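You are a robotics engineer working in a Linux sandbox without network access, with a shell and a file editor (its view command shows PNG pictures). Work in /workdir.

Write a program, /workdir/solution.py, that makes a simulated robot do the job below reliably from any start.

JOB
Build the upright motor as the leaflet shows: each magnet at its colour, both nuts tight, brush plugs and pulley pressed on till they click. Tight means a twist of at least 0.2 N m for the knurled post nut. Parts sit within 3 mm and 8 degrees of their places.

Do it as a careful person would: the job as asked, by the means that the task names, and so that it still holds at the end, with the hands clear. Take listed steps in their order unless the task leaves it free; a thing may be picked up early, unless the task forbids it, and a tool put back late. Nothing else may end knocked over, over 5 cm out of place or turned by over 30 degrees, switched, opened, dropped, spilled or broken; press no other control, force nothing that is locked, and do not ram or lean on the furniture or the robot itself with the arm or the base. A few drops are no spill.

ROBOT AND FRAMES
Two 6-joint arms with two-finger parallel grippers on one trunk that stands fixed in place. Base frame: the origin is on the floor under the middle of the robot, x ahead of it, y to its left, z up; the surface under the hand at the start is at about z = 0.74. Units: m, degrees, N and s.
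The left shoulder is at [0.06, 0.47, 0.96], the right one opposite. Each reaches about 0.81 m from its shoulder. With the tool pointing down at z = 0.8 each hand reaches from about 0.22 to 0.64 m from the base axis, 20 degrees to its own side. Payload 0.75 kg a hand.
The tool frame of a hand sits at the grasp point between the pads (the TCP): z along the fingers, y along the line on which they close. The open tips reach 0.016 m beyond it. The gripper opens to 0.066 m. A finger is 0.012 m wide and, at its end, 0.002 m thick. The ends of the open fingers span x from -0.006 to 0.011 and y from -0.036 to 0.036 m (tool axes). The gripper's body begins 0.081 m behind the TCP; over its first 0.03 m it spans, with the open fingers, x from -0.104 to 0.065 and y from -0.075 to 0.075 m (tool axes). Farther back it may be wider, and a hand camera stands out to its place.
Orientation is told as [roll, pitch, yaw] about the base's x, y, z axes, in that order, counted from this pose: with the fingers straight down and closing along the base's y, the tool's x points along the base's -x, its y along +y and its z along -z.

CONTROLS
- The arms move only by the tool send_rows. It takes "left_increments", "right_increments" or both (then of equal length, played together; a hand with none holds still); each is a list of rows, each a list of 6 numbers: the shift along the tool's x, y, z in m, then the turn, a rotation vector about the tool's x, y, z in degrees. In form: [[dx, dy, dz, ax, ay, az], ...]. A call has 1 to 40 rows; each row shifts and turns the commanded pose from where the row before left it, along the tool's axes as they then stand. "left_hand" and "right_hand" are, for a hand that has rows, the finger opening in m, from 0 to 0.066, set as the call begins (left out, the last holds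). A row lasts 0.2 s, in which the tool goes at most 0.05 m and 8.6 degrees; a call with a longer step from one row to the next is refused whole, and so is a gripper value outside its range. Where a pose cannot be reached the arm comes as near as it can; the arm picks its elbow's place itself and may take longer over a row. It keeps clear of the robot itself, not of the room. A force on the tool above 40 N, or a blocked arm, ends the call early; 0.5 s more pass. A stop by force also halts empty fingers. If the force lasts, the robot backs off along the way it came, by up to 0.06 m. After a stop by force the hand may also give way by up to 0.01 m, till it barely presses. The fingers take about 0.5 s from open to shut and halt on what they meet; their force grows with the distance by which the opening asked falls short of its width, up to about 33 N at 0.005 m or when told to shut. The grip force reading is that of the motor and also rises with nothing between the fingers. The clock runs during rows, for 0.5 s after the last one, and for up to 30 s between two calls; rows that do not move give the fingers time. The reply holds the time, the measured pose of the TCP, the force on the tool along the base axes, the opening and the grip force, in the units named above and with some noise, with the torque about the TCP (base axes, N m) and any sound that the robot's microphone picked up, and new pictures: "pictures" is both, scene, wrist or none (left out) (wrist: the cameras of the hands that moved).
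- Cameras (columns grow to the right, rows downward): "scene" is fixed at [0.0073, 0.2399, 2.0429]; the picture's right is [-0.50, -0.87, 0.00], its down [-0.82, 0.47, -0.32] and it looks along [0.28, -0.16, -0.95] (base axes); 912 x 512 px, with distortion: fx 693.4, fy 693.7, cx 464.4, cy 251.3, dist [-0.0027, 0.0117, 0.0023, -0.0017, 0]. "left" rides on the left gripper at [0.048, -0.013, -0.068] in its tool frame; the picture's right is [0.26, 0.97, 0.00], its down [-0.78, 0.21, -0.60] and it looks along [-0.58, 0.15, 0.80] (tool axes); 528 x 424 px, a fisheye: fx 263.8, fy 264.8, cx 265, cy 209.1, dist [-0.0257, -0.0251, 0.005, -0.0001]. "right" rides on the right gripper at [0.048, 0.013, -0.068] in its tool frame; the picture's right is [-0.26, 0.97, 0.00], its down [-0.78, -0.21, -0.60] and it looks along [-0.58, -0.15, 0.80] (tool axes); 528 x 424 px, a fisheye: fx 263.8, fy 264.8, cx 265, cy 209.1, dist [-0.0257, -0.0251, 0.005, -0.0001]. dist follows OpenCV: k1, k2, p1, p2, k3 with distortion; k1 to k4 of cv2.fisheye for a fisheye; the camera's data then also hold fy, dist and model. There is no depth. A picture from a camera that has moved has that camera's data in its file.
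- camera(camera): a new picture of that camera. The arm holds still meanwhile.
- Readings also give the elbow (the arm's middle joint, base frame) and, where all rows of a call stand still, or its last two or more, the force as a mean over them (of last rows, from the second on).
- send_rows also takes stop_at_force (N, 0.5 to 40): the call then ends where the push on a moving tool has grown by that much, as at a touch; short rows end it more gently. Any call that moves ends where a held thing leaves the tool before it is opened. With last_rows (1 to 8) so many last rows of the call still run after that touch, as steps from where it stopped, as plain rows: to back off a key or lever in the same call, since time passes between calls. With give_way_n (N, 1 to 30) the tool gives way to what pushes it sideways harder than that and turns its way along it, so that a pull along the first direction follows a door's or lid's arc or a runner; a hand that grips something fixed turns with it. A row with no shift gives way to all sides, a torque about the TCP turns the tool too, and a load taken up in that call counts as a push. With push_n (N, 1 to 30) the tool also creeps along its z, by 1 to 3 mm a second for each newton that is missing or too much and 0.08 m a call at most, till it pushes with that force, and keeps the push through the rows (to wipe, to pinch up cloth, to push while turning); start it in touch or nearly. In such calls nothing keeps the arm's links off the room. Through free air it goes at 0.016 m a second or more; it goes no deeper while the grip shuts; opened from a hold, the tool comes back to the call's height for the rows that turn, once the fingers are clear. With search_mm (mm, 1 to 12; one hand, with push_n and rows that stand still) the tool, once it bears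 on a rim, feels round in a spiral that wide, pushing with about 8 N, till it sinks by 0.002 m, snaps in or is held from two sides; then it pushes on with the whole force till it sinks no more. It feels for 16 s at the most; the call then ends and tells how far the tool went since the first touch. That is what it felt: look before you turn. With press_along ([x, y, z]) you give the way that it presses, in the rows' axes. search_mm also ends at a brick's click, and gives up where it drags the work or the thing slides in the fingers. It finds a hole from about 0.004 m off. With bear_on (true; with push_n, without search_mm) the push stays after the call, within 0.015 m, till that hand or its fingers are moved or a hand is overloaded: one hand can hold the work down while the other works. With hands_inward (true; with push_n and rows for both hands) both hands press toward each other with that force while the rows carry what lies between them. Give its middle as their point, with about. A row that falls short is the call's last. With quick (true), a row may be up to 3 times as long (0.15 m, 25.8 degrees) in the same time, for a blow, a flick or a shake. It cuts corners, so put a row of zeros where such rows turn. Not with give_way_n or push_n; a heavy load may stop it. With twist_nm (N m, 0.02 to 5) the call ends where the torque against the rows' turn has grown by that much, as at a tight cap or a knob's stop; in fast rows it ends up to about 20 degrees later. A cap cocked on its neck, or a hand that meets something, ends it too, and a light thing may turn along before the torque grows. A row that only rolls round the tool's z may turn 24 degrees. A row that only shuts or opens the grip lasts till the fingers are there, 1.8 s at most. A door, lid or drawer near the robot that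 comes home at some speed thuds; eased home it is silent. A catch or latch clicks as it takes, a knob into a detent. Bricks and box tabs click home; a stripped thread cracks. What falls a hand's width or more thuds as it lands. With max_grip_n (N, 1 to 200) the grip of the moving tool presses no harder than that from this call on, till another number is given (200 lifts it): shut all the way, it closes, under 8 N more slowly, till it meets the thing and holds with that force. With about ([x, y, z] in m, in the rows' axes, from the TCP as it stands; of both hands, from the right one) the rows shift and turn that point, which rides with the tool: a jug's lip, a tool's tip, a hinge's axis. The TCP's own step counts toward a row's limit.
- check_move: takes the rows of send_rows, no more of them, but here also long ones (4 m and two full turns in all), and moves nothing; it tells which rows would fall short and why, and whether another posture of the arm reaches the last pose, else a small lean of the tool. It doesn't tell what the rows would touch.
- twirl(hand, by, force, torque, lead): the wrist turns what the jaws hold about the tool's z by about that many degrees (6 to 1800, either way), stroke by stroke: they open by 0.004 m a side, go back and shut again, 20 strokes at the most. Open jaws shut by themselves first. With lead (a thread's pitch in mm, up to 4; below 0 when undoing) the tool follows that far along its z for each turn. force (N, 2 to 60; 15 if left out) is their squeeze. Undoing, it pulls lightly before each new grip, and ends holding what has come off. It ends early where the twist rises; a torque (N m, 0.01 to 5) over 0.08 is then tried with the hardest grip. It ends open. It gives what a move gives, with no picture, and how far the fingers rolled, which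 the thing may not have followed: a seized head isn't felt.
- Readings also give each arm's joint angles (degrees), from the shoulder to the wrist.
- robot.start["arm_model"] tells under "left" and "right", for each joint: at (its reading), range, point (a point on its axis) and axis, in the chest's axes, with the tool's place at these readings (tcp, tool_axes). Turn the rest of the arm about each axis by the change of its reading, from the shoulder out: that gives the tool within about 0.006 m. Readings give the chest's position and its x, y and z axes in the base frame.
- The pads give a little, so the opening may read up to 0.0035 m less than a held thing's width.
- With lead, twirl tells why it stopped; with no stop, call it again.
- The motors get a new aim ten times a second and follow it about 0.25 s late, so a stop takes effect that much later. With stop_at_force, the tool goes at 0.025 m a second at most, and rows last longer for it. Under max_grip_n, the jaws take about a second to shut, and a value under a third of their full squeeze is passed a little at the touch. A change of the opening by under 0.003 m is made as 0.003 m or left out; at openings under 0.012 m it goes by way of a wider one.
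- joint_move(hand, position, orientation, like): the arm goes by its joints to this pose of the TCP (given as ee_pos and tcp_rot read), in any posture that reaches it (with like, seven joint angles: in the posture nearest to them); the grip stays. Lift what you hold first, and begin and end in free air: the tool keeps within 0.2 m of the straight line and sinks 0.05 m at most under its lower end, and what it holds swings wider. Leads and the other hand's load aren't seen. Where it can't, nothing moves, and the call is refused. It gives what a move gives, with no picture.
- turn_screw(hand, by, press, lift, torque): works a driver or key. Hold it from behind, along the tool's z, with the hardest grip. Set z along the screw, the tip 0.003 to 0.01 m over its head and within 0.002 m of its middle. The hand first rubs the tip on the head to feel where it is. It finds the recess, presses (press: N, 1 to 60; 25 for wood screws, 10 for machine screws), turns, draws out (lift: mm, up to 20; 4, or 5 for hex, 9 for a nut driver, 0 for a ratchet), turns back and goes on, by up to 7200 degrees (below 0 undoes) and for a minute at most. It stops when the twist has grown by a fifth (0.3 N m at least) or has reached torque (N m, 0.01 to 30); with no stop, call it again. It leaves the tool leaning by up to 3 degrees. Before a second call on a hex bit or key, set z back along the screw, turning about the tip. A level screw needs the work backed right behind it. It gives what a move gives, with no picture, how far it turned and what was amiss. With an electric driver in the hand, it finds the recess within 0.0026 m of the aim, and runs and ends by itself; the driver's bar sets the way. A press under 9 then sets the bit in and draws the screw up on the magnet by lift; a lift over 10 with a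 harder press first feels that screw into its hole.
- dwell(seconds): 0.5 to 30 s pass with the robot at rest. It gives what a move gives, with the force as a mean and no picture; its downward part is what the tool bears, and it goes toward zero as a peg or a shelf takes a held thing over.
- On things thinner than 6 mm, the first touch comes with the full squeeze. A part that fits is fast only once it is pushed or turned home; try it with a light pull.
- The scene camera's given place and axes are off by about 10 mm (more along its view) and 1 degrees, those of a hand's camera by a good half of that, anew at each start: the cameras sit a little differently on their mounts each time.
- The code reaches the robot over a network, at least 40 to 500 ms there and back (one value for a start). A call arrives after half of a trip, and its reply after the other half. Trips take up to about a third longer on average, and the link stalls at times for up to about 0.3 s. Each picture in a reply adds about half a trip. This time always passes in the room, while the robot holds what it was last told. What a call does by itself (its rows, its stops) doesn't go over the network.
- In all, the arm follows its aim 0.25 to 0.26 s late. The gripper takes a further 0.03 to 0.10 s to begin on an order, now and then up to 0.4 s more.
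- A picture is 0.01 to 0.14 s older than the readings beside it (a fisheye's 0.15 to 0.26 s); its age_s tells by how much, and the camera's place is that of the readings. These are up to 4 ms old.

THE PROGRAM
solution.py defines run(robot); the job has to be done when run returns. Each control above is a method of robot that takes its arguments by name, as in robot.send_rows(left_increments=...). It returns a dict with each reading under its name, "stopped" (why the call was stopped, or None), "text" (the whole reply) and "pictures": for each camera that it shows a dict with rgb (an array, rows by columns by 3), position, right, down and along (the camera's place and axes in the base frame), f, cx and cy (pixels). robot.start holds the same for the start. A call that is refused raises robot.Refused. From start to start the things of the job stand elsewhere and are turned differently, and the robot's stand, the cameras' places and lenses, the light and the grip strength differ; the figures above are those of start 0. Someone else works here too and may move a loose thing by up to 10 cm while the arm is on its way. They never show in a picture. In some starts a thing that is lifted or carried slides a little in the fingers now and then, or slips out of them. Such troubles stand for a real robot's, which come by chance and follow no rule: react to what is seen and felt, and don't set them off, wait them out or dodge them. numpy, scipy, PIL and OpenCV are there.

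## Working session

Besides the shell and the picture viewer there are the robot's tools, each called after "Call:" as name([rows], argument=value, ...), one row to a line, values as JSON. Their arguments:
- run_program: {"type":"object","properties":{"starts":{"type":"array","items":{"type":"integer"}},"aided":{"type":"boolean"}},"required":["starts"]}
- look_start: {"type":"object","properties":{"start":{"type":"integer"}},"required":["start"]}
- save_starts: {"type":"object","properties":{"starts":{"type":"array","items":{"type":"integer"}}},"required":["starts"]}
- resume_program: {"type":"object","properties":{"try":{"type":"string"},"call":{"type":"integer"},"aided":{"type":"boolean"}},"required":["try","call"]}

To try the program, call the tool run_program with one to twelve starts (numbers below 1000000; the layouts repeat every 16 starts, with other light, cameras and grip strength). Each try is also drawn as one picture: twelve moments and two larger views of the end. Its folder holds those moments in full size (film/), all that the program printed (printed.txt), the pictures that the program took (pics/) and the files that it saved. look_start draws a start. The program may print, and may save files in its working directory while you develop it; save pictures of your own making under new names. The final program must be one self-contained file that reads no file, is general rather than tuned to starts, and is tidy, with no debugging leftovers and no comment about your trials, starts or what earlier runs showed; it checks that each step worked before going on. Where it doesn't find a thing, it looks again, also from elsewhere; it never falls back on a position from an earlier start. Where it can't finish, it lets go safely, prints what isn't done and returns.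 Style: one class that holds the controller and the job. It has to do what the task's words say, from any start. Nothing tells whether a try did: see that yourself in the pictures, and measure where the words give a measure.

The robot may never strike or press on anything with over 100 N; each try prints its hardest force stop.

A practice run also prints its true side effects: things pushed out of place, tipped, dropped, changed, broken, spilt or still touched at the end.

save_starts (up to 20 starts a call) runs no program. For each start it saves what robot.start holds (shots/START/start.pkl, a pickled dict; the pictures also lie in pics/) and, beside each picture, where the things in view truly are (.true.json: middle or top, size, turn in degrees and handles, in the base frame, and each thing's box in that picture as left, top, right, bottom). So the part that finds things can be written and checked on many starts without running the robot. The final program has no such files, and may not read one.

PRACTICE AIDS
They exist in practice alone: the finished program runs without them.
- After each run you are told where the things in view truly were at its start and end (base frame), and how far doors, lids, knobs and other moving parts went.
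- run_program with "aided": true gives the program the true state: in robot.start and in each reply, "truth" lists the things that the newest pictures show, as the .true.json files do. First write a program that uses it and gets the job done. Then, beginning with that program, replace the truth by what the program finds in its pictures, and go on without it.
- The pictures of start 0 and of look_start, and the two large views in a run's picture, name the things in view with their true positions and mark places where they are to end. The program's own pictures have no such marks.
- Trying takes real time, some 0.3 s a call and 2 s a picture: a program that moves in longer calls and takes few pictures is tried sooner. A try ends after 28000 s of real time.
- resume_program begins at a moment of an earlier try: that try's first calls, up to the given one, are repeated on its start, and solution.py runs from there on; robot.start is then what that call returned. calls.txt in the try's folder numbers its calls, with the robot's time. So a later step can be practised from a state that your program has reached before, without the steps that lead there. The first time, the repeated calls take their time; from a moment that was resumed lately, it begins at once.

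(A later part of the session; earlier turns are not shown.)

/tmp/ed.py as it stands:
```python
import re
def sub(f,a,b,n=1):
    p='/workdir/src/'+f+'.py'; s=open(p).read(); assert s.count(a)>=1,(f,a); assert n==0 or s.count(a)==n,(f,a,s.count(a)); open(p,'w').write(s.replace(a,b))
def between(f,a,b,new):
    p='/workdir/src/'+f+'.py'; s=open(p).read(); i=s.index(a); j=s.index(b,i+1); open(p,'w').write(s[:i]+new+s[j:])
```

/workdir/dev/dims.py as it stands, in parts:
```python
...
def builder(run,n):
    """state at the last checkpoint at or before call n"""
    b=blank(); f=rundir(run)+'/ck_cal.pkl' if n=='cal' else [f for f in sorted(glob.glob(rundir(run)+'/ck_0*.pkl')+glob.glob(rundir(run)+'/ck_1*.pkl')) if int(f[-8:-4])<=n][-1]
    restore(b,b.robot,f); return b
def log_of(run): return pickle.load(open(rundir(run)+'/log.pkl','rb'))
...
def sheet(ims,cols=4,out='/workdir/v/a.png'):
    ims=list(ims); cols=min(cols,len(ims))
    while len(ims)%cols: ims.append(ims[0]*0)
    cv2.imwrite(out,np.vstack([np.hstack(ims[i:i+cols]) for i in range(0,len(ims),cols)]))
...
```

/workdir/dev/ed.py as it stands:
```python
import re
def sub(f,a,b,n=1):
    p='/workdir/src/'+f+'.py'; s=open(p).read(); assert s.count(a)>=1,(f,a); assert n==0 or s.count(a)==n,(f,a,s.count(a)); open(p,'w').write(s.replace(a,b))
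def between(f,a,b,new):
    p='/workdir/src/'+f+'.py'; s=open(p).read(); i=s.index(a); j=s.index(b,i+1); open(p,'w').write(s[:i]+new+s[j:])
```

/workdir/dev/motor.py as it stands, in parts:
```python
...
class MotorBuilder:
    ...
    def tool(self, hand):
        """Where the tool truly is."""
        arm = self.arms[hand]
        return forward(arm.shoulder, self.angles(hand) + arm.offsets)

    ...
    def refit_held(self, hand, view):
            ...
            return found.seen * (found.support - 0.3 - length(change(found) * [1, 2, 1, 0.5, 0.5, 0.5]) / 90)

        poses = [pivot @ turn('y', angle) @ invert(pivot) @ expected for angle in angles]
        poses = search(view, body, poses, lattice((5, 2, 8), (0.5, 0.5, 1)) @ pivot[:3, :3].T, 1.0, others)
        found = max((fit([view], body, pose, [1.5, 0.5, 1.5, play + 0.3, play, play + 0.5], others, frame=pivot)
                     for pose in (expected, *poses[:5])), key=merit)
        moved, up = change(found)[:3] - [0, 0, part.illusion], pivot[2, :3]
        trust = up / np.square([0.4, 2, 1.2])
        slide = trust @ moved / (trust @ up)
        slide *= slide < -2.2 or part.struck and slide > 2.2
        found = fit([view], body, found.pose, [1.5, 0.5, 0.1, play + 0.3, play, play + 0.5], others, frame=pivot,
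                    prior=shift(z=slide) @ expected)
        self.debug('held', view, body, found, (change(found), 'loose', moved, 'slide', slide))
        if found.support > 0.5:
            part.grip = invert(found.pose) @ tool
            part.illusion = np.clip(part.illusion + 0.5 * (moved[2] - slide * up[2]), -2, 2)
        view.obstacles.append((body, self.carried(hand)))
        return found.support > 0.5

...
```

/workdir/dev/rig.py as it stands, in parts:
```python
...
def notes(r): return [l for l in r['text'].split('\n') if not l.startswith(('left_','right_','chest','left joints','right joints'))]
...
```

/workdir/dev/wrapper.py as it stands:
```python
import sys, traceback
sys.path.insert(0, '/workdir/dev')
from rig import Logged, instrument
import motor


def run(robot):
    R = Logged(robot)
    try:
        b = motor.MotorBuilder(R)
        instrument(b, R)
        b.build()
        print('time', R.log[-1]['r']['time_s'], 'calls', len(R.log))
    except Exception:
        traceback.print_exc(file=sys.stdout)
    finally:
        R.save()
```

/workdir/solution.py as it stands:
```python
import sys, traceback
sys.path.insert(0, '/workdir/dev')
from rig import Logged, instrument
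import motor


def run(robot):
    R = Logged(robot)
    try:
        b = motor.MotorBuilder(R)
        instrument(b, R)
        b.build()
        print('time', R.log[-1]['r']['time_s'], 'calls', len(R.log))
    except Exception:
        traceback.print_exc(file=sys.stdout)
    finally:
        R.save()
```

```bash
cd /workdir && cat > /tmp/e.py <<'E'
from ed import *
sub('f_seeing',"""        slide = trust @ moved / (trust @ up)
        slide *= slide < -2.2 or part.struck and slide > 2.2
""","""        slide, noise = trust @ moved / (trust @ up), max(2.2, 3.5 / np.sqrt(trust @ up))
        slide *= slide < -noise or part.struck and slide > noise
""")
sub('f_seeing',"""        if found.support > 0.5:
            part.grip""","""        if found.support > 0.45:
            part.grip""")
sub('f_seeing',"return found.support > 0.5","return found.support > 0.45")
E
./py /tmp/e.py; ./build; for k in plug magnet nut collar; do ./py dev/held.py $k '*' | sed 's/  */ /g' | cut -c1-130; done; ./py dev/fake.py 12 | tail -3
```

```text
028_start19 756 left plug S 0.57 err [0.8 2.6 0.9] tilt 4.2/1 yaw 0.0 moved [-0.1 0.2 0.4]
028_start19 793 right plug 0.79 err [ 0.3 -3.6 0.8] tilt 89.3/89 yaw 0.0 moved [ 0.1 -0.3 1.5]
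028_start19 798 right plug 0.67 err [-1.1 -2.5 -5.6] tilt 1.2/0 yaw 0.0 moved [-0.8 -1.3 -3.9]
028_start19 800 right plug 0.63 err [-1.3 -1.8 -5.7] tilt 3.6/3 yaw 0.0 moved [-0. 0.1 -0. ]
028_start19 803 right plug S 0.83 err [-0.7 -2.8 -5.5] tilt 3.2/3 yaw 0.0 moved [-0. 0.1 0. ]
030_start5 450 left plug 0.71 err [-1.7 1.2 -0.8] tilt 90.3/90 yaw 0.0 moved [ 0.2 0.4 -0.2]
030_start5 455 left plug 0.62 err [-1.6 2.5 -0.8] tilt 1.5/2 yaw 0.0 moved [-0.1 0.7 0.2]
030_start5 460 left plug 0.60 err [-1.1 2.6 0. ] tilt 4.2/4 yaw 0.0 moved [ 0.1 -0. -0. ]
030_start5 482 right plug 0.85 err [ 3.5 -0.1 -0.1] tilt 89.6/90 yaw 0.0 moved [ 0.1 -0.4 0.7]
030_start5 486 right plug 0.63 err [-1.5 1.1 -1.9] tilt 0.4/1 yaw 0.0 moved [-0.3 -0.3 -0.1]
030_start5 490 right plug 0.60 err [-1.9 1.8 -1.2] tilt 3.2/3 yaw 0.0 moved [-0.2 0.8 0.2]
030_start5 497 right plug S 0.63 err [-1.5 1.6 -1.3] tilt 2.4/3 yaw 0.0 moved [ 0.1 -0.3 -0. ]
030_start5 500 right plug S 0.75 err [-2.2 2.3 -4.5] tilt 1.4/4 yaw 0.0 moved [-0. 0.6 -3.2]
35 mean [-0.3 0.4 -0.7 -0. 0. 0.7] sd [1. 1.4 1.9 0.9 0. 0.1]
028_start0 117 red magnet S 0.76 err [-0.3 -1.9 -0.3] tilt 3.6/5 yaw -0.9 moved [-0.3 -1.4 0. ]
028_start0 128 red magnet S 0.62 err [-0.1 -3.2 -0.4] tilt 10.3/5 yaw -0.3 moved [-0.1 -3. 0.1]
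028_start0 130 red magnet S 0.77 err [-0.6 -4.3 -0.4] tilt 13.6/5 yaw -1.3 moved [-0.6 -0.9 0.2]
028_start19 116 blue magnet S 0.41 err [-0.1 -0.9 -0.6] tilt 1.4/2 yaw -0.1 moved [0. 0. 0.]
030_start1 119 blue magnet 0.56 err [-0.5 -2.7 0.4] tilt 8.3/9 yaw -7.4 moved [-1.6 -0.2 -0. ]
70 mean [ 0.1 -0.4 -0.2 0.1 -0.3 0.8] sd [0.5 0.9 0.6 1.3 1. 0.1]
030_start10 240 left nut 0.91 err [ 1.3 -2.5 -0.1] tilt 2.1/3 yaw 0.0 moved [ 0.7 -1. 1.3]
030_start5 227 left nut 0.79 err [ 1.9 -2. 0.3] tilt 1.8/1 yaw 0.0 moved [ 0.9 -0.7 0.8]
030_start5 231 left nut 0.70 err [ 2. -0.5 -1.9] tilt 1.2/1 yaw 0.0 moved [-0.1 0.1 -0. ]
030_start5 234 left nut 0.71 err [ 1.6 -0.9 -1.3] tilt 2.2/2 yaw 0.0 moved [-0. 0. 0.]
20 mean [ 0.8 -0.6 -0.3 -0.1 0. 0.8] sd [0.6 0.9 0.6 0.4 0. 0. ]
030_start5 169 collar 0.79 err [ 2.9 -3.7 0. ] tilt 1.8/2 yaw 0.0 moved [ 0.3 0.2 -0. ]
030_start5 174 collar 0.86 err [ 3.8 0.4 -1.8] tilt 0.6/1 yaw 0.0 moved [ 0. 0.3 -0.1]
030_start5 177 collar 0.78 err [ 3.4 0.6 -1.5] tilt 1.5/1 yaw 0.0 moved [-0. 0.1 -0. ]
14 mean [ 1.1 -0.5 -0.3 -0.1 0. 0.8] sd [1.3 1.1 0.6 0.3 0. 0.1]
The motor is built.
time 1108.8000000000013 calls 429
calls 428 time 1109 /tmp/tmp2xytruls
```

```bash
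cd /workdir && cp dev/motor.py dev/motor031.py && cp dev/wrapper.py solution.py && df -h /workdir | tail -1; du -sh runs; free -m | head -2
```

```text
/dev/vda        252G  4.4G   77G   6% /
2.6G	runs
               total        used        free      shared  buff/cache   available
Mem:            3984         354        2804          13        1053        3630
```

Call:
run_program(starts=[0,1,13,2,8,12], aided=true)

```text
start 0: the program ran to its end; ended at 1692 s after 558 calls; force stops 0; side effects: none; picture: runs/031_start0/film.png
truly, at the start (base frame, m): steel yoke ring middle [0.431, 0.235, 0.756], turned 164.0 degrees; red magnet middle [0.285, 0.132, 0.759], turned 174.0 degrees; blue magnet middle [0.29, 0.217, 0.759], turned -110.0 degrees; copper armature middle [0.4, -0.154, 0.789], turned 65.0 degrees; white thrust collar middle [0.383, -0.1, 0.744], turned -161.0 degrees; brown bearing bridge middle [0.582, 0.254, 0.744], turned -86.0 degrees; knurled post nut middle [0.24, -0.024, 0.746], turned -50.0 degrees; knurled post nut middle [0.289, -0.122, 0.746], turned 43.0 degrees; black brush plug middle [0.552, 0.074, 0.746], turned 16.0 degrees; black brush plug middle [0.405, -0.055, 0.746], turned 123.0 degrees; yellow drive pulley middle [0.454, -0.106, 0.746], turned -49.0 degrees; motor foot middle [0.4, 0.06, 0.786], turned -90.0 degrees; blue mailer right inner wall middle [0.377, 0.386, 0.741], turned to 0.0 degrees (shut 90.0, open 0.0); drilled parts block middle [0.535, -0.04, 0.751], turned -90.0 degrees; blue mailer right wall top middle [0.377, 0.42, 0.741], turned to 0.0 degrees (shut 90.0, open 0.0); blue mailer right outer wall middle [0.377, 0.455, 0.741], turned to 0.0 degrees (shut 90.0, open 0.0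)
truly, at the end (base frame, m): steel yoke ring middle [0.377, 0.009, 0.77], turned -108.0 degrees; red magnet middle [0.361, -0.001, 0.776], turned -148.0 degrees; blue magnet middle [0.392, 0.019, 0.776], turned 32.0 degrees; copper armature middle [0.377, 0.01, 0.804], turned 172.0 degrees; brown bearing bridge middle [0.376, 0.01, 0.819], turned 32.0 degrees; knurled post nut middle [0.416, 0.033, 0.829], turned -72.0 degrees; knurled post nut middle [0.338, -0.015, 0.829], turned -158.0 degrees; black brush plug middle [0.552, 0.074, 0.746], turned 16.0 degrees; black brush plug middle [0.432, -0.055, 0.747], turned -173.0 degrees; yellow drive pulley middle [0.454, -0.106, 0.746], turned -49.0 degrees; blue mailer right front ear middle [0.285, 0.463, 0.741], turned to -0.0 degrees (shut 90.0, open 0.0); blue mailer right wall top middle [0.377, 0.42, 0.741], turned to 0.0 degrees (shut 90.0, open 0.0); blue mailer right inner wall middle [0.377, 0.386, 0.741], turned to 0.0 degrees (shut 90.0, open 0.0); blue mailer right outer wall middle [0.377, 0.455, 0.741], turned to 0.0 degrees (shut 90.0, open 0.0); blue mailer right back ear middle [0.469, 0.463, 0.741], turned to 0.0 degrees (shut 90.0, open 0.0); blue mailer front wall middle [0.284, 0.595, 0.741], turned to 0.0 degrees (shut 90.0, open 0.0)
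truly, parts that move: blue mailer right inner wall turns from 90 (shut) to 0 (open) degrees: 0 at the start, 0 to 0 on the way, 0 at the end; blue mailer right wall top turns from 90 (shut) to 0 (open) degrees: 0 at the start, 0 to 0 on the way, 0 at the end; blue mailer right outer wall turns from 90 (shut) to 0 (open) degrees: 0 at the start, 0 to 0 on the way, 0 at the end; blue mailer right front ear turns from 90 (shut) to 0 (open) degrees: -0 at the start, -0 to -0 on the way, -0 at the end; blue mailer right back ear turns from 90 (shut) to 0 (open) degrees: 0 at the start, 0 to 0 on the way, 0 at the end; blue mailer right lid wing turns from 90 (shut) to 0 (open) degrees: 0 at the start, 0 to 0 on the way, 0 at the end; blue mailer front wall turns from 90 (shut) to 0 (open) degrees: 0 at the start, 0 to 0 on the way, 0 at the end
right nut: the motor foot is not where it was
right nut: the motor foot is nowhere to be seen
right nut: the motor foot is nowhere to be seen
right nut: the motor foot is nowhere to be seen
right nut: the motor foot is nowhere to be seen
right nut: the motor foot is nowhere to be seen
Not done: right nut, left plug, right plug, pulley
time 1692.2 calls 559

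start 1: the program ran to its end; ended at 1717 s after 693 calls; force stops 0; side effects: none; picture: runs/031_start1/film.png
truly, at the start (base frame, m): steel yoke ring middle [0.58, 0.232, 0.756], turned 121.0 degrees; red magnet middle [0.427, 0.123, 0.759], turned -6.0 degrees; blue magnet middle [0.359, 0.124, 0.759], turned -163.0 degrees; copper armature middle [0.626, 0.103, 0.789], turned 138.0 degrees; white thrust collar middle [0.402, -0.092, 0.744], turned 176.0 degrees; brown bearing bridge middle [0.342, 0.006, 0.744], turned -86.0 degrees; knurled post nut middle [0.345, -0.098, 0.746], turned 29.0 degrees; knurled post nut middle [0.385, -0.148, 0.746], turned -160.0 degrees; black brush plug middle [0.605, -0.185, 0.746], turned -48.0 degrees; black brush plug middle [0.459, -0.092, 0.746], turned 155.0 degrees; yellow drive pulley middle [0.556, -0.091, 0.746], turned -134.0 degrees; motor foot middle [0.5, 0.01, 0.786], turned -90.0 degrees; blue mailer right inner wall middle [0.477, 0.336, 0.741], turned to 0.0 degrees (shut 90.0, open 0.0); blue mailer right wall top middle [0.477, 0.37, 0.741], turned to 0.0 degrees (shut 90.0, open 0.0); blue mailer right front ear middle [0.385, 0.413, 0.741], turned to -0.0 degrees (shut 90.0, open 0.0); blue mailer right outer wall middle [0.477, 0.405, 0.741], turned to 0.0 degrees (shut 90.0, open 0.0)
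truly, at the end (base frame, m): steel yoke ring middle [0.498, 0.011, 0.77], turned 69.0 degrees; red magnet middle [0.498, 0.029, 0.776], turned 89.0 degrees; blue magnet middle [0.499, -0.008, 0.776], turned -87.0 degrees; copper armature middle [0.499, 0.011, 0.804], turned 93.0 degrees; brown bearing bridge middle [0.499, 0.011, 0.819], turned -90.0 degrees; knurled post nut middle [0.499, -0.035, 0.829], turned 57.0 degrees; knurled post nut middle [0.498, 0.057, 0.829], turned 87.0 degrees; black brush plug middle [0.499, -0.004, 0.822], turned -13.0 degrees; black brush plug middle [0.499, 0.025, 0.822], turned -104.0 degrees; yellow drive pulley middle [0.499, 0.011, 0.846], turned -135.0 degrees; blue mailer right front ear middle [0.385, 0.413, 0.741], turned to -0.0 degrees (shut 90.0, open 0.0); blue mailer front wall middle [0.384, 0.545, 0.741], turned to 0.0 degrees (shut 90.0, open 0.0); blue mailer right outer wall middle [0.477, 0.405, 0.741], turned to 0.0 degrees (shut 90.0, open 0.0); blue mailer right wall top middle [0.477, 0.37, 0.741], turned to 0.0 degrees (shut 90.0, open 0.0); blue mailer right inner wall middle [0.477, 0.336, 0.741], turned to 0.0 degrees (shut 90.0, open 0.0); blue mailer middle [0.477, 0.545, 0.741], turned -90.0 degrees
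truly, parts that move: blue mailer right inner wall turns from 90 (shut) to 0 (open) degrees: 0 at the start, 0 to 0 on the way, 0 at the end; blue mailer right wall top turns from 90 (shut) to 0 (open) degrees: 0 at the start, 0 to 0 on the way, 0 at the end; blue mailer right front ear turns from 90 (shut) to 0 (open) degrees: -0 at the start, -0 to -0 on the way, -0 at the end; blue mailer right outer wall turns from 90 (shut) to 0 (open) degrees: 0 at the start, 0 to 0 on the way, 0 at the end; blue mailer front wall turns from 90 (shut) to 0 (open) degrees: 0 at the start, 0 to 0 on the way, 0 at the end; blue mailer right back ear turns from 90 (shut) to 0 (open) degrees: 0 at the start, 0 to 0 on the way, 0 at the end; blue mailer right lid wing turns from 90 (shut) to 0 (open) degrees: 0 at the start, 0 to 0 on the way, 0 at the end
right plug: the right plug does not go in
right plug: the right plug does not go in
The motor is built.
time 1716.5 calls 694

start 13: the program ran to its end; ended at 1410 s after 453 calls; force stops 0; side effects: none; picture: runs/031_start13/film.png
truly, at the start (base frame, m): steel yoke ring middle [0.481, 0.305, 0.756], turned 70.0 degrees; red magnet middle [0.411, 0.301, 0.759], turned -25.0 degrees; blue magnet middle [0.383, 0.246, 0.759], turned 140.0 degrees; copper armature middle [0.442, 0.219, 0.789], turned 11.0 degrees; white thrust collar middle [0.434, 0.006, 0.744], turned -47.0 degrees; brown bearing bridge middle [0.636, 0.235, 0.744], turned -106.0 degrees; knurled post nut middle [0.408, 0.079, 0.746], turned -29.0 degrees; knurled post nut middle [0.426, -0.046, 0.746], turned -65.0 degrees; black brush plug middle [0.492, 0.002, 0.746], turned -137.0 degrees; black brush plug middle [0.662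, -0.088, 0.746], turned -25.0 degrees; yellow drive pulley middle [0.506, -0.063, 0.746], turned -150.0 degrees; motor foot middle [0.5, 0.11, 0.786], turned -90.0 degrees; blue mailer right inner wall middle [0.477, 0.436, 0.741], turned to 0.0 degrees (shut 90.0, open 0.0); blue mailer right wall top middle [0.477, 0.47, 0.741], turned to 0.0 degrees (shut 90.0, open 0.0); blue mailer right outer wall middle [0.477, 0.505, 0.741], turned to 0.0 degrees (shut 90.0, open 0.0); blue mailer right front ear middle [0.385, 0.513, 0.741], turned to -0.0 degrees (shut 90.0, open 0.0)
truly, at the end (base frame, m): steel yoke ring middle [0.5, 0.11, 0.77], turned -9.0 degrees; red magnet middle [0.476, 0.159, 0.76], turned 178.0 degrees; blue magnet middle [0.383, 0.246, 0.759], turned 140.0 degrees; copper armature middle [0.442, 0.219, 0.789], turned 11.0 degrees; white thrust collar middle [0.434, 0.006, 0.744], turned -47.0 degrees; brown bearing bridge middle [0.636, 0.235, 0.744], turned -106.0 degrees; knurled post nut middle [0.408, 0.079, 0.746], turned -29.0 degrees; knurled post nut middle [0.426, -0.046, 0.746], turned -65.0 degrees; black brush plug middle [0.492, 0.002, 0.746], turned -137.0 degrees; black brush plug middle [0.662, -0.088, 0.746], turned -25.0 degrees; yellow drive pulley middle [0.506, -0.063, 0.746], turned -150.0 degrees; blue mailer right front ear middle [0.385, 0.513, 0.741], turned to -0.0 degrees (shut 90.0, open 0.0); blue mailer right inner wall middle [0.477, 0.436, 0.741], turned to 0.0 degrees (shut 90.0, open 0.0); blue mailer right wall top middle [0.477, 0.47, 0.741], turned to 0.0 degrees (shut 90.0, open 0.0); blue mailer right outer wall middle [0.477, 0.505, 0.741], turned to 0.0 degrees (shut 90.0, open 0.0); blue mailer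 front wall middle [0.384, 0.645, 0.741], turned to 0.0 degrees (shut 90.0, open 0.0)
truly, parts that move: blue mailer right inner wall turns from 90 (shut) to 0 (open) degrees: 0 at the start, 0 to 0 on the way, 0 at the end; blue mailer right wall top turns from 90 (shut) to 0 (open) degrees: 0 at the start, 0 to 0 on the way, 0 at the end; blue mailer right outer wall turns from 90 (shut) to 0 (open) degrees: 0 at the start, 0 to 0 on the way, 0 at the end; blue mailer right front ear turns from 90 (shut) to 0 (open) degrees: -0 at the start, -0 to -0 on the way, -0 at the end; blue mailer front wall turns from 90 (shut) to 0 (open) degrees: 0 at the start, 0 to 0 on the way, 0 at the end; blue mailer right back ear turns from 90 (shut) to 0 (open) degrees: 0 at the start, 0 to 0 on the way, 0 at the end; blue mailer right lid wing turns from 90 (shut) to 0 (open) degrees: 0 at the start, 0 to 0 on the way, 0 at the end
ring: the ring cannot be made out between the fingers
ring: the ring cannot be made out between the fingers
red magnet: the red magnet is not between the fingers any more
red magnet: the red magnet is nowhere to be seen
red magnet: the red magnet is nowhere to be seen
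red magnet: the red magnet is nowhere to be seen
red magnet: the red magnet is nowhere to be seen
red magnet: the red magnet is nowhere to be seen
Not done: red magnet, blue magnet, armature, collar, bridge, left nut, right nut, left plug, right plug, pulley
time 1410.0 calls 454

start 2: the program ran to its end; ended at 2313 s after 865 calls; force stops 1, the hardest at 40 N; side effects: none; picture: runs/031_start2/film.png
truly, at the start (base frame, m): steel yoke ring middle [0.55, 0.206, 0.756], turned -104.0 degrees; red magnet middle [0.357, 0.3, 0.759], turned 123.0 degrees; blue magnet middle [0.364, 0.117, 0.759], turned -16.0 degrees; copper armature middle [0.424, -0.112, 0.789], turned -26.0 degrees; white thrust collar middle [0.36, 0.066, 0.744], turned -133.0 degrees; brown bearing bridge middle [0.466, 0.306, 0.744], turned -100.0 degrees; knurled post nut middle [0.305, -0.003, 0.746], turned 36.0 degrees; knurled post nut middle [0.435, -0.025, 0.746], turned 57.0 degrees; black brush plug middle [0.555, 0.101, 0.746], turned 16.0 degrees; black brush plug middle [0.551, -0.062, 0.746], turned 14.0 degrees; yellow drive pulley middle [0.489, -0.112, 0.746], turned 71.0 degrees; blue mailer right inner wall middle [0.427, 0.436, 0.741], turned to 0.0 degrees (shut 90.0, open 0.0); blue mailer right wall top middle [0.427, 0.47, 0.741], turned to 0.0 degrees (shut 90.0, open 0.0); drilled parts block middle [0.585, 0.01, 0.751], turned -90.0 degrees; motor foot middle [0.45, 0.11, 0.786], turned -90.0 degrees; blue mailer right outer wall middle [0.427, 0.505, 0.741], turned to 0.0 degrees (shut 90.0, open 0.0)
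truly, at the end (base frame, m): steel yoke ring middle [0.451, 0.11, 0.77], turned -129.0 degrees; red magnet middle [0.45, 0.128, 0.776], turned 91.0 degrees; blue magnet middle [0.452, 0.09, 0.776], turned -87.0 degrees; copper armature middle [0.451, 0.11, 0.804], turned 16.0 degrees; brown bearing bridge middle [0.452, 0.11, 0.819], turned -90.0 degrees; knurled post nut middle [0.451, 0.156, 0.829], turned 48.0 degrees; knurled post nut middle [0.452, 0.064, 0.829], turned 42.0 degrees; black brush plug middle [0.452, 0.124, 0.822], turned 75.0 degrees; black brush plug middle [0.343, 0.059, 0.746], turned -48.0 degrees; yellow drive pulley middle [0.489, -0.112, 0.746], turned 71.0 degrees; blue mailer right inner wall middle [0.427, 0.436, 0.741], turned to 0.0 degrees (shut 90.0, open 0.0); blue mailer right wall top middle [0.427, 0.47, 0.741], turned to 0.0 degrees (shut 90.0, open 0.0); blue mailer right outer wall middle [0.427, 0.505, 0.741], turned to 0.0 degrees (shut 90.0, open 0.0); blue mailer right back ear middle [0.519, 0.513, 0.741], turned to 0.0 degrees (shut 90.0, open 0.0); blue mailer middle [0.427, 0.645, 0.741], turned -90.0 degrees; yellow panel plug middle [0.59, -0.452, 0.746], turned -90.0 degrees
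truly, parts that move: blue mailer right inner wall turns from 90 (shut) to 0 (open) degrees: 0 at the start, 0 to 0 on the way, 0 at the end; blue mailer right wall top turns from 90 (shut) to 0 (open) degrees: 0 at the start, 0 to 0 on the way, 0 at the end; blue mailer right outer wall turns from 90 (shut) to 0 (open) degrees: 0 at the start, 0 to 0 on the way, 0 at the end; blue mailer right front ear turns from 90 (shut) to 0 (open) degrees: -0 at the start, -0 to -0 on the way, -0 at the end; blue mailer front wall turns from 90 (shut) to 0 (open) degrees: 0 at the start, 0 to 0 on the way, 0 at the end; blue mailer right back ear turns from 90 (shut) to 0 (open) degrees: 0 at the start, 0 to 0 on the way, 0 at the end; blue mailer right lid wing turns from 90 (shut) to 0 (open) degrees: 0 at the start, 0 to 0 on the way, 0 at the end
right plug: the right plug does not go in
right plug: the parts block is not where it was
right plug: the right plug does not go in
right plug: the right plug does not go in
right plug: the right plug does not go in
right plug: the left arm was stopped in row 5 (left hand): the force on the tool passed its limit at 40 N (the readings are from after the stop); the commanded pose is now the measured one
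Not done: right plug, pulley
time 2313.0 calls 866

start 8: the program ran to its end; ended at 1319 s after 406 calls; force stops 0; side effects: none; picture: runs/031_start8/film.png
truly, at the start (base frame, m): steel yoke ring middle [0.409, 0.143, 0.756], turned -75.0 degrees; red magnet middle [0.318, 0.187, 0.759], turned 162.0 degrees; blue magnet middle [0.29, 0.12, 0.759], turned -140.0 degrees; copper armature middle [0.326, -0.274, 0.789], turned -118.0 degrees; white thrust collar middle [0.319, -0.211, 0.744], turned 79.0 degrees; brown bearing bridge middle [0.534, 0.1, 0.744], turned -73.0 degrees; knurled post nut middle [0.273, -0.207, 0.746], turned -55.0 degrees; knurled post nut middle [0.255, -0.136, 0.746], turned -110.0 degrees; black brush plug middle [0.46, 0.052, 0.746], turned 172.0 degrees; black brush plug middle [0.451, -0.183, 0.746], turned 53.0 degrees; yellow drive pulley middle [0.384, -0.23, 0.746], turned -81.0 degrees; motor foot middle [0.4, -0.04, 0.786], turned -90.0 degrees; blue mailer right inner wall middle [0.377, 0.286, 0.741], turned to 0.0 degrees (shut 90.0, open 0.0); blue mailer right wall top middle [0.377, 0.32, 0.741], turned to 0.0 degrees (shut 90.0, open 0.0); blue mailer right outer wall middle [0.377, 0.355, 0.741], turned to 0.0 degrees (shut 90.0, open 0.0); drilled parts block middle [0.535, -0.14, 0.751], turned -90.0 degrees
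truly, at the end (base frame, m): steel yoke ring middle [0.399, -0.04, 0.77], turned -142.0 degrees; red magnet middle [0.399, -0.022, 0.776], turned 90.0 degrees; blue magnet middle [0.397, -0.042, 0.783], turned 154.0 degrees; copper armature middle [0.326, -0.274, 0.789], turned -118.0 degrees; white thrust collar middle [0.319, -0.211, 0.744], turned 79.0 degrees; brown bearing bridge middle [0.534, 0.1, 0.744], turned -73.0 degrees; knurled post nut middle [0.273, -0.207, 0.746], turned -55.0 degrees; knurled post nut middle [0.255, -0.136, 0.746], turned -110.0 degrees; black brush plug middle [0.46, 0.052, 0.746], turned 172.0 degrees; black brush plug middle [0.451, -0.183, 0.746], turned 53.0 degrees; yellow drive pulley middle [0.384, -0.23, 0.746], turned -81.0 degrees; blue mailer right front ear middle [0.285, 0.363, 0.741], turned to -0.0 degrees (shut 90.0, open 0.0); blue mailer front wall middle [0.284, 0.495, 0.741], turned to 0.0 degrees (shut 90.0, open 0.0); blue mailer right outer wall middle [0.377, 0.355, 0.741], turned to 0.0 degrees (shut 90.0, open 0.0); blue mailer middle [0.377, 0.495, 0.741], turned -90.0 degrees; blue mailer right wall top middle [0.377, 0.32, 0.741], turned to 0.0 degrees (shut 90.0, open 0.0)
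truly, parts that move: blue mailer right inner wall turns from 90 (shut) to 0 (open) degrees: 0 at the start, 0 to 0 on the way, 0 at the end; blue mailer right wall top turns from 90 (shut) to 0 (open) degrees: 0 at the start, 0 to 0 on the way, 0 at the end; blue mailer right outer wall turns from 90 (shut) to 0 (open) degrees: 0 at the start, 0 to 0 on the way, 0 at the end; blue mailer right front ear turns from 90 (shut) to 0 (open) degrees: -0 at the start, -0 to -0 on the way, -0 at the end; blue mailer front wall turns from 90 (shut) to 0 (open) degrees: 0 at the start, 0 to 0 on the way, 0 at the end; blue mailer right back ear turns from 90 (shut) to 0 (open) degrees: 0 at the start, 0 to 0 on the way, 0 at the end; blue mailer right lid wing turns from 90 (shut) to 0 (open) degrees: 0 at the start, 0 to 0 on the way, 0 at the end
blue magnet: the blue magnet is not between the fingers any more
blue magnet: the blue magnet is nowhere to be seen
blue magnet: the blue magnet is nowhere to be seen
blue magnet: the blue magnet is nowhere to be seen
blue magnet: the blue magnet is nowhere to be seen
blue magnet: the blue magnet is nowhere to be seen
Not done: blue magnet, armature, collar, bridge, left nut, right nut, left plug, right plug, pulley
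time 1319.4 calls 407

start 12: the program ran to its end; ended at 2030 s after 719 calls; force stops 0; side effects: none; picture: runs/031_start12/film.png
truly, at the start (base frame, m): steel yoke ring middle [0.541, 0.241, 0.756], turned -108.0 degrees; red magnet middle [0.392, 0.115, 0.759], turned -14.0 degrees; blue magnet middle [0.312, -0.136, 0.759], turned -79.0 degrees; copper armature middle [0.478, 0.114, 0.789], turned -38.0 degrees; white thrust collar middle [0.29, -0.212, 0.744], turned 1.0 degrees; brown bearing bridge middle [0.577, 0.056, 0.744], turned -115.0 degrees; knurled post nut middle [0.489, -0.192, 0.746], turned 13.0 degrees; knurled post nut middle [0.347, -0.236, 0.746], turned -175.0 degrees; black brush plug middle [0.661, -0.253, 0.746], turned -118.0 degrees; black brush plug middle [0.54, -0.253, 0.746], turned -159.0 degrees; yellow drive pulley middle [0.464, -0.241, 0.746], turned -115.0 degrees; motor foot middle [0.45, -0.04, 0.786], turned -90.0 degrees; blue mailer right inner wall middle [0.427, 0.286, 0.741], turned to 0.0 degrees (shut 90.0, open 0.0); blue mailer right wall top middle [0.427, 0.32, 0.741], turned to 0.0 degrees (shut 90.0, open 0.0); drilled parts block middle [0.585, -0.14, 0.751], turned -90.0 degrees; blue mailer right front ear middle [0.335, 0.363, 0.741], turned to -0.0 degrees (shut 90.0, open 0.0)
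truly, at the end (base frame, m): steel yoke ring middle [0.447, -0.039, 0.77], turned 174.0 degrees; red magnet middle [0.446, -0.021, 0.776], turned 91.0 degrees; blue magnet middle [0.448, -0.058, 0.776], turned -90.0 degrees; copper armature middle [0.448, -0.039, 0.804], turned -50.0 degrees; brown bearing bridge middle [0.448, -0.04, 0.819], turned -90.0 degrees; knurled post nut middle [0.448, -0.085, 0.829], turned 4.0 degrees; knurled post nut middle [0.448, 0.007, 0.829], turned 73.0 degrees; black brush plug middle [0.448, -0.054, 0.822], turned 72.0 degrees; black brush plug middle [0.448, -0.025, 0.822], turned -76.0 degrees; yellow drive pulley middle [0.448, -0.039, 0.846], turned -86.0 degrees; blue mailer right front ear middle [0.335, 0.363, 0.741], turned to -0.0 degrees (shut 90.0, open 0.0); blue mailer front wall middle [0.334, 0.495, 0.741], turned to 0.0 degrees (shut 90.0, open 0.0); blue mailer right outer wall middle [0.427, 0.355, 0.741], turned to 0.0 degrees (shut 90.0, open 0.0); blue mailer middle [0.427, 0.495, 0.741], turned -90.0 degrees; blue mailer right wall top middle [0.427, 0.32, 0.741], turned to 0.0 degrees (shut 90.0, open 0.0); blue mailer right inner wall middle [0.427, 0.286, 0.741], turned to 0.0 degrees (shut 90.0, open 0.0)
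truly, parts that move: blue mailer right inner wall turns from 90 (shut) to 0 (open) degrees: 0 at the start, 0 to 0 on the way, 0 at the end; blue mailer right wall top turns from 90 (shut) to 0 (open) degrees: 0 at the start, 0 to 0 on the way, 0 at the end; blue mailer right front ear turns from 90 (shut) to 0 (open) degrees: -0 at the start, -0 to -0 on the way, -0 at the end; blue mailer right outer wall turns from 90 (shut) to 0 (open) degrees: 0 at the start, 0 to 0 on the way, 0 at the end; blue mailer front wall turns from 90 (shut) to 0 (open) degrees: 0 at the start, 0 to 0 on the way, 0 at the end; blue mailer right back ear turns from 90 (shut) to 0 (open) degrees: 0 at the start, 0 to 0 on the way, 0 at the end; blue mailer right lid wing turns from 90 (shut) to 0 (open) degrees: 0 at the start, 0 to 0 on the way, 0 at the end
bridge: the bridge was not gripped well
bridge: the bridge was not gripped well
bridge: the bridge was not gripped well
bridge: the bridge was not gripped well
bridge: the bridge was not gripped well
The motor is built.
time 2029.5 calls 720
```

```bash
cd /workdir; dev/g 031_start0 0 999 "DONE|MISHAP|route" | cut -c1-140; W=110 dev/g 031_start0 0 999 | awk '/DONE left nut/{f=1} f' | grep -v "spot\b" | head -70
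```

```text
46 route ring [('l', 0.0), ('l', 0.0)] 0.0 0.0 58
68 DONE ring t=218 [('steel yok', [400, 60, 770], 129.0, 0), ('brown bea', [582, 254, 744], -86.0, 0), ('motor foo', [400, 60, 786], -90.0, 
68 route red magnet [('l', 0.1), ('l', 0.7)] 0.0 0.01 36.8
100 DONE red magnet t=295 [('red magne', [400, 78, 776], 91.0, 0), ('blue magn', [290, 217, 759], -110.0, 0), ('motor foo', [400, 60, 786], 
100 route blue magnet [('l', 0.2), ('l', 0.9)] 0.0 0.04 36.8
127 DONE blue magnet t=360 [('red magne', [400, 78, 776], 91.0, 0), ('blue magn', [400, 40, 776], -88.0, 0), ('motor foo', [400, 60, 786], -
127 route armature [('r', 0.9), ('r', 1.0)] 20.0 20.01 36
158 DONE armature t=446 [('copper ar', [400, 60, 804], 49.0, 0), ('motor foo', [400, 60, 786], -90.0, 0)]
158 route collar [('r', 0.9), ('r', 3.9)] 20.0 19.96 15
184 DONE collar t=514 [('white thr', [400, 60, 810], -86.0, 0), ('motor foo', [400, 60, 786], -90.0, 0)]
184 route bridge [('l', 0.3), ('l', 0.1)] 5.0 5.04 28
216 DONE bridge t=600 [('brown bea', [400, 61, 819], -89.0, 0), ('motor foo', [400, 60, 786], -90.0, 0)]
216 route left nut [('l', 0.7), ('l', 2.4)] 20.0 20.01 24.2
305 DONE left nut t=849 [('knurled p', [240, -24, 746], -50.0, 0), ('knurled p', [393, 112, 829], 85.0, 0), ('motor foo', [397, 66, 786], -8
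305 route right nut [('l', 0.1), ('l', 1.1)] 5.0 5.0 24.2
385 MISHAP the motor foot is not where it was
421 MISHAP the motor foot is nowhere to be seen
455 MISHAP the motor foot is nowhere to be seen
489 MISHAP the motor foot is nowhere to be seen
523 MISHAP the motor foot is nowhere to be seen
557 MISHAP the motor foot is nowhere to be seen
305 DONE left nut t=849 [('knurled p', [240, -24, 746], -50.0, 0), ('knurled p', [393, 112, 829], 85.0, 0), ('
305 route right nut [('l', 0.1), ('l', 1.1)] 5.0 5.0 24.2
308 rest sup 0.92 n 133 right nut [1.78 -1.22 -0.23 -0. 0. -0.]
311 rest sup 0.83 n 138 right nut [0.49 0.12 0.04 -0. -0. -0.]
312 at grasp [0.93 0.37 0.8 -0.15 0.19 0.17]
313 shut 23.5 33.2
315 held sup 0.76 n 133 [0.78 0.18 -0.03 -0.04 -0. 0.03] loose [0.84 0.14 -0.74] slide -0.0
319 held sup 0.78 n 133 [0.07 -0.09 0.02 0.02 0. -0.02] loose [0.04 -0.07 0.77] slide -0.0
319 foot sup 0.82 n 79 [0.47 -0.49 0.04 0. -0. 0.08]
322 held sup 0.80 n 133 [-0.02 -0.01 0.02 0.03 0. -0.03] loose [-0.04 -0. 0.41] slide -0.0
322 foot sup 0.82 n 85 [0.06 -0.13 0.03 0. -0. 0.04]
323 dry [-0.07 1.09 4.34]
324 peck 92.13 [0. 0.] [0.17 -0.11 -3.34] [1.6, -2.1, 5.9] 23.3
325 lower 85.63 [0.27 -0.21 3.06] [0.3, -1.7, 9.4]
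328 foot sup 0.79 n 83 [0.23 -0.04 0.03 -0. -0. -0.14]
328 placed sup 0.92 n 142 [-0.12 0.15 6.47 0.8 -1.84 0.]
331 foot sup 0.83 n 164 [0.15 0.3 0.04 -0. 0. -0.25]
338 centred 2 [0.83 -0.05 -0.4]
339 foot sup 0.82 n 124 [-0.49 -0.33 0.02 0. 0. 0.14]
339 placed sup 0.80 n 148 [0.34 -0.07 7.09 0.07 -0.78 -0.]
342 centred 1 [0.29 0.9 0.81]
343 foot sup 0.80 n 128 [-0.1 -0.03 -0.06 -0. -0. 0.04]
343 placed sup 0.85 n 149 [0.2 -0.06 6.27 -0.58 -0.55 -0.]
346 centred 1 [0.95 0.06 0.41]
347 foot sup 0.79 n 126 [-0.04 -0.19 0.02 -0. 0. -0.06]
347 placed sup 0.84 n 149 [0.17 -0.22 5.5 -0.87 0.02 -0.]
356 centred 3 [-0.52 1.78 -1.55]
357 foot sup 0.82 n 127 [0.2 0.19 0.03 -0. 0. -0.04]
357 placed sup 0.86 n 149 [0.09 -0.21 4.82 -0.54 -0.28 0.]
360 centred 1 [-0.07 0.54 0.93]
361 foot sup 0.79 n 127 [-0.32 -0.11 -0.07 -0. -0. -0.03]
361 placed sup 0.83 n 149 [0.27 -0.1 4.08 -0.69 -0.48 -0.]
364 centred 1 [0.13 -0.4 0.09]
365 foot sup 0.80 n 130 [-0.01 0.17 0.07 0. 0. -0.04]
365 placed sup 0.81 n 149 [0.27 -0.15 3.27 -0.51 -0.15 0.]
370 centred 2 [0.28 -0.28 -1.08]
371 foot sup 0.82 n 129 [-0. -0.08 -0.02 -0. -0. -0.03]
371 placed sup 0.85 n 149 [0.17 -0.22 2.58 -0.62 0.25 -0.]
374 centred 1 [0.39 0.3 -1.16]
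375 foot sup 0.78 n 128 [-1.13 0.08 0. -0. 0. -0.69]
375 placed sup 0.79 n 148 [0.26 0.02 1.43 -0.59 -0.27 -0.]
384 centred 3 [-3.43 -0.56 0.99]
385 foot sup 0.23 n 142 [0.72 -4.05 -0.18 0. -0. 0.54]
385 foot sup 0.21 n 368 [-15.02 -22.49 -0.17 -0. -0. 15.2]
385 MISHAP the motor foot is not where it was
421 MISHAP the motor foot is nowhere to be seen
455 MISHAP the motor foot is nowhere to be seen
489 MISHAP the motor foot is nowhere to be seen
523 MISHAP the motor foot is nowhere to be seen
557 MISHAP the motor foot is nowhere to be seen
```

```bash
cd /workdir && cat dev/calls.py; ./py dev/calls.py 031_start0 366 385 | cut -c1-220; W=110 dev/g 031_start0 236 305 "centred|placed|foot|load|tight|extra|stopp"
```

```text
"""calls.py RUN a z: readings per call; tip in the foot frame"""
from dims import *
L=log_of(sys.argv[1]); a,z=int(sys.argv[2]),int(sys.argv[3]); b=builder(sys.argv[1],a)
for n in range(a,z+1):
    l=L[n]; r=l['r']; kw=l['kw']; b.reply=r; h='left' if 'left_increments' in kw else 'right'
    opts={k.replace(h+'_',''):round(v,3) if isinstance(v,float) else v for k,v in kw.items() if 'incr' not in k}; T=invert(b.foot)@b.tool(h)
    print(n,h[0],len(kw[h+'_increments']),opts,'tip',apply(T,FINGERTIP).round(1),'lean %.0f'%tilt(T@POINTING_DOWN),'q',b.angles(h).round().astype(int),'w %.1f'%b.opening(h),'F',np.round(r[h+'_wrist_force']).astype(int),(r['stopped'] or '')[11:60],r.get('heard') or '')
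366 l 28 {'max_grip_n': 9, 'twist_nm': 0.06, 'hand': 0.0} tip [  4.4 -48.   90.4] lean 0 q [-54  51  51   2  77 139] w 24.5 F [-2  2  0]  
367 l 2 {'hand': 0.036} tip [  3.3 -48.3  90.6] lean 1 q [-54  51  51   2  77 139] w 36.5 F [-1  2 -1]  
368 l 13 {} tip [  0.7 -50.7  92.5] lean 0 q [ -54   51   51    2   77 -140] w 36.5 F [ 1 -1  0]  
369 l 2 {'hand': 0.036} tip [  0.2 -49.9  89.9] lean 0 q [ -54   51   51    2   77 -140] w 36.5 F [ 5 -5  0]  
370 l 4 {} tip [ -0.3 -50.2  89.6] lean 1 q [ -54   51   51    2   76 -140] w 36.5 F [ 6 -7  0]  
371 l 1 {'pictures': 'wrist'} tip [ -0.4 -50.1  89.2] lean 1 q [ -54   51   52    2   76 -140] w 36.5 F [ 4 -7 -1]  
372 l 28 {'max_grip_n': 9, 'twist_nm': 0.06, 'hand': 0.0} tip [  1.1 -47.3  89.5] lean 1 q [-54  51  51   2  77 139] w 24.0 F [-8  8  0]  
373 l 2 {'hand': 0.036} tip [  2.5 -47.4  91. ] lean 1 q [-54  51  51   2  77 139] w 36.0 F [-5  8 -1]  
374 l 13 {} tip [ -0.2 -49.7  89.5] lean 0 q [ -54   51   51    2   77 -140] w 36.0 F [ 1  0 -1]  
375 l 1 {'pictures': 'wrist'} tip [ -0.4 -49.4  89.6] lean 1 q [ -54   51   51    2   77 -140] w 36.0 F [ 0  0 -1]  
376 l 28 {'max_grip_n': 9, 'twist_nm': 0.06, 'hand': 0.0} tip [  2.5 -50.1  89.6] lean 1 q [-54  51  51   2  76 139] w 20.4 F [ 4 -8  0]  
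377 l 2 {'hand': 0.036} tip [  1.7 -46.1  89.4] lean 1 q [-54  51  51   2  77 139] w 36.2 F [ 0 -1 -1]  
378 l 13 {} tip [ -5.9 -50.1  91.6] lean 1 q [ -55   50   51    2   77 -139] w 37.9 F [-5  6  0]  
379 l 2 {'hand': 0.036} tip [ -6.  -50.1  91.6] lean 1 q [ -55   50   51    2   77 -139] w 37.9 F [-6  7 -2]  
380 l 4 {} tip [ -5.9 -50.1  91.6] lean 1 q [ -55   51   51    2   78 -139] w 37.9 F [-6  7 -2]  
381 l 2 {'hand': 0.036} tip [ -5.8 -50.1  91.6] lean 1 q [ -55   50   51    2   77 -139] w 37.9 F [-1 -1  2]  
382 l 4 {} tip [ -5.8 -50.1  91.6] lean 1 q [ -55   50   51    2   77 -139] w 37.9 F [-1  0  3]  
383 l 2 {'hand': 0.036} tip [ -5.7 -50.   91.6] lean 1 q [ -55   50   51    3   77 -139] w 37.7 F [-4  3  4]  
384 l 4 {} tip [ -5.7 -50.1  91.7] lean 1 q [ -55   50   51    3   78 -139] w 37.4 F [-4  3  4]  
385 l 1 {'pictures': 'wrist'} tip [ -5.7 -50.1  91.6] lean 1 q [ -55   50   51    3   77 -139] w 37.4 F [-5  4  3]  
241 foot sup 0.36 n 249 [-2.64 4.21 0. -0.01 0.01 1.25]
241 foot sup 0.79 n 254 [-2.95 6.24 0.03 -0.01 0.01 5.2]
241 placed sup 0.85 n 150 [-0.24 -0.29 6.26 1.13 0.82 0.]
244 foot sup 0.88 n 155 [-0.41 -0.36 0.05 -0. 0. -0.22]
251 centred 2 [1.37 1.18 -0.03]
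252 foot sup 0.95 n 98 [-0.38 -0.59 0.14 0. 0. 0.01]
252 placed sup 0.79 n 149 [0.24 -0.03 6.48 0.38 -0.46 0.]
261 centred 3 [-0.54 1.85 -1.78]
262 foot sup 0.95 n 95 [-0.17 -0.13 0.05 0. -0. 0.06]
262 placed sup 0.75 n 149 [0.12 -0.05 5.97 0.05 0.45 0.]
265 centred 1 [-0.3 0.35 -1.06]
266 foot sup 0.96 n 98 [0.09 0.32 -0.07 -0. 0. 0.09]
266 placed sup 0.73 n 148 [0.14 -0.07 4.89 -0.41 -0.09 0.]
269 centred 1 [0.68 -0.03 -1.02]
270 foot sup 0.94 n 97 [-0.14 0.11 0.12 0. 0. -0.02]
270 placed sup 0.77 n 148 [0.18 -0.11 4.53 -0. -0.17 0.]
273 centred 1 [0.25 0.18 -0.43]
274 foot sup 0.95 n 98 [-0.15 -0.07 0.05 0. 0. -0.]
274 placed sup 0.75 n 148 [0.26 -0.04 3.74 0.22 -0.12 0.]
277 centred 1 [0.03 0.12 -0.55]
278 foot sup 0.94 n 98 [0.07 0.1 -0.04 -0. -0. -0.01]
278 placed sup 0.70 n 147 [0.36 -0.01 2.91 0.62 -0.49 -0.]
281 centred 1 [0.36 -0.29 0.3]
282 foot sup 0.96 n 100 [0.09 -0.07 0.03 -0. 0. -0.06]
282 placed sup 0.75 n 148 [0.38 -0.04 2. 0.33 -0.87 -0.]
285 centred 1 [0.55 -0.52 0.36]
286 foot sup 0.94 n 101 [0.02 -0.23 0.04 0. -0. 0.04]
286 placed sup 0.74 n 148 [0.35 -0.26 1.71 0.68 -0.57 -0.]
287 stopped  25 (left hand): the torque grew by the amount asked
296 centred 3 [-2.02 1.04 -0.26]
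298 loaded 23.8 [-1.85 47.08 88.57] [3.2, -3.7, 6.9]
299 stopped  18 (left hand): the torque grew by the amount asked
300 tightened 23.3 -1.33 0.1 [-1.76 48.52 88.45]
301 extra 23.3 4.97 -0.48
305 foot sup 0.90 n 153 [0.14 0.5 -0.31 -0. -0. -0.02]
305 placed sup 0.88 n 143 [-0.06 -0.06 0.74 1.04 -0.68 -0.]
```

```bash
cd /workdir && cat dev/pic.py | head -20; cat > /tmp/v.py <<'E'
from dims import *
L=log_of('031_start0'); b=builder('031_start0',375)
ims=[cv2.rotate(L[n]['r']['pictures']['left']['rgb'][:,:,::-1],cv2.ROTATE_180) for n in (375,385)]
sheet(ims)
for n in (375,385): print([(t['name'][:9],(np.array(t['centre'])*1e3).round().astype(int).tolist(),t['yaw']) for t in L[n]['r']['truth'] if 'centre' in t and any(k in t['name'] for k in('nut','foot','bridge'))], b.tool('left')[:3,3] if not setattr(b,'reply',L[n]['r']) else 0)
for n in range(340,379):
    if 'twist_nm' in L[n]['kw']: print(n,L[n]['r']['left_torque'],L[n]['r']['left_finger_force'],L[n]['r']['left_gripper_width'],notes(L[n]['r'])[1:])
E
./py /tmp/v.py | cut -c1-300
```

```text
from dims import *
L=log_of(sys.argv[1]); ims=[]; half=int(os.environ.get('H',110))
for n in map(int,sys.argv[2:]):
    im=list(L[n]['r']['pictures'].values())[0]['rgb'][:,:,::-1]; im=cv2.rotate(im,cv2.ROTATE_180); cx,cy=[int(v) for v in os.environ.get('C','264,190').split(',')]
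    im=cv2.resize((255*(im[max(cy-half,0):cy+half,max(cx-half,0):cx+half]/255.)**.7).astype(np.uint8),(440,440),interpolation=cv2.INTER_CUBIC); cv2.putText(im,str(n),(4,18),0,.6,(0,0,255),2); ims.append(im)
sheet(ims)
[('brown bea', [396, 67, 819], -86.0), ('knurled p', [399, 20, 830], 35.0), ('knurled p', [392, 112, 829], 84.0), ('motor foo', [396, 66, 786], -86.0)] [396.22  20.92 846.25]
[('brown bea', [376, 10, 819], 31.0), ('knurled p', [416, 33, 829], -72.0), ('knurled p', [337, -15, 829], -159.0), ('motor foo', [377, 9, 786], 31.0)] [391.03  19.51 848.36]
340 [-0.06, -0.02, 0.09] 8.5 0.0242 []
344 [0.0, -0.01, 0.11] 6.6 0.0238 []
348 [-0.05, 0.01, 0.08] 6.8 0.024 []
358 [0.07, -0.04, 0.09] 7.2 0.024 []
362 [-0.1, -0.04, 0.13] 8.6 0.0242 []
366 [-0.05, -0.08, 0.08] 8.7 0.0245 []
372 [-0.13, -0.05, 0.09] 7.4 0.024 []
376 [-0.01, 0.11, 0.06] 7.1 0.0204 []
```

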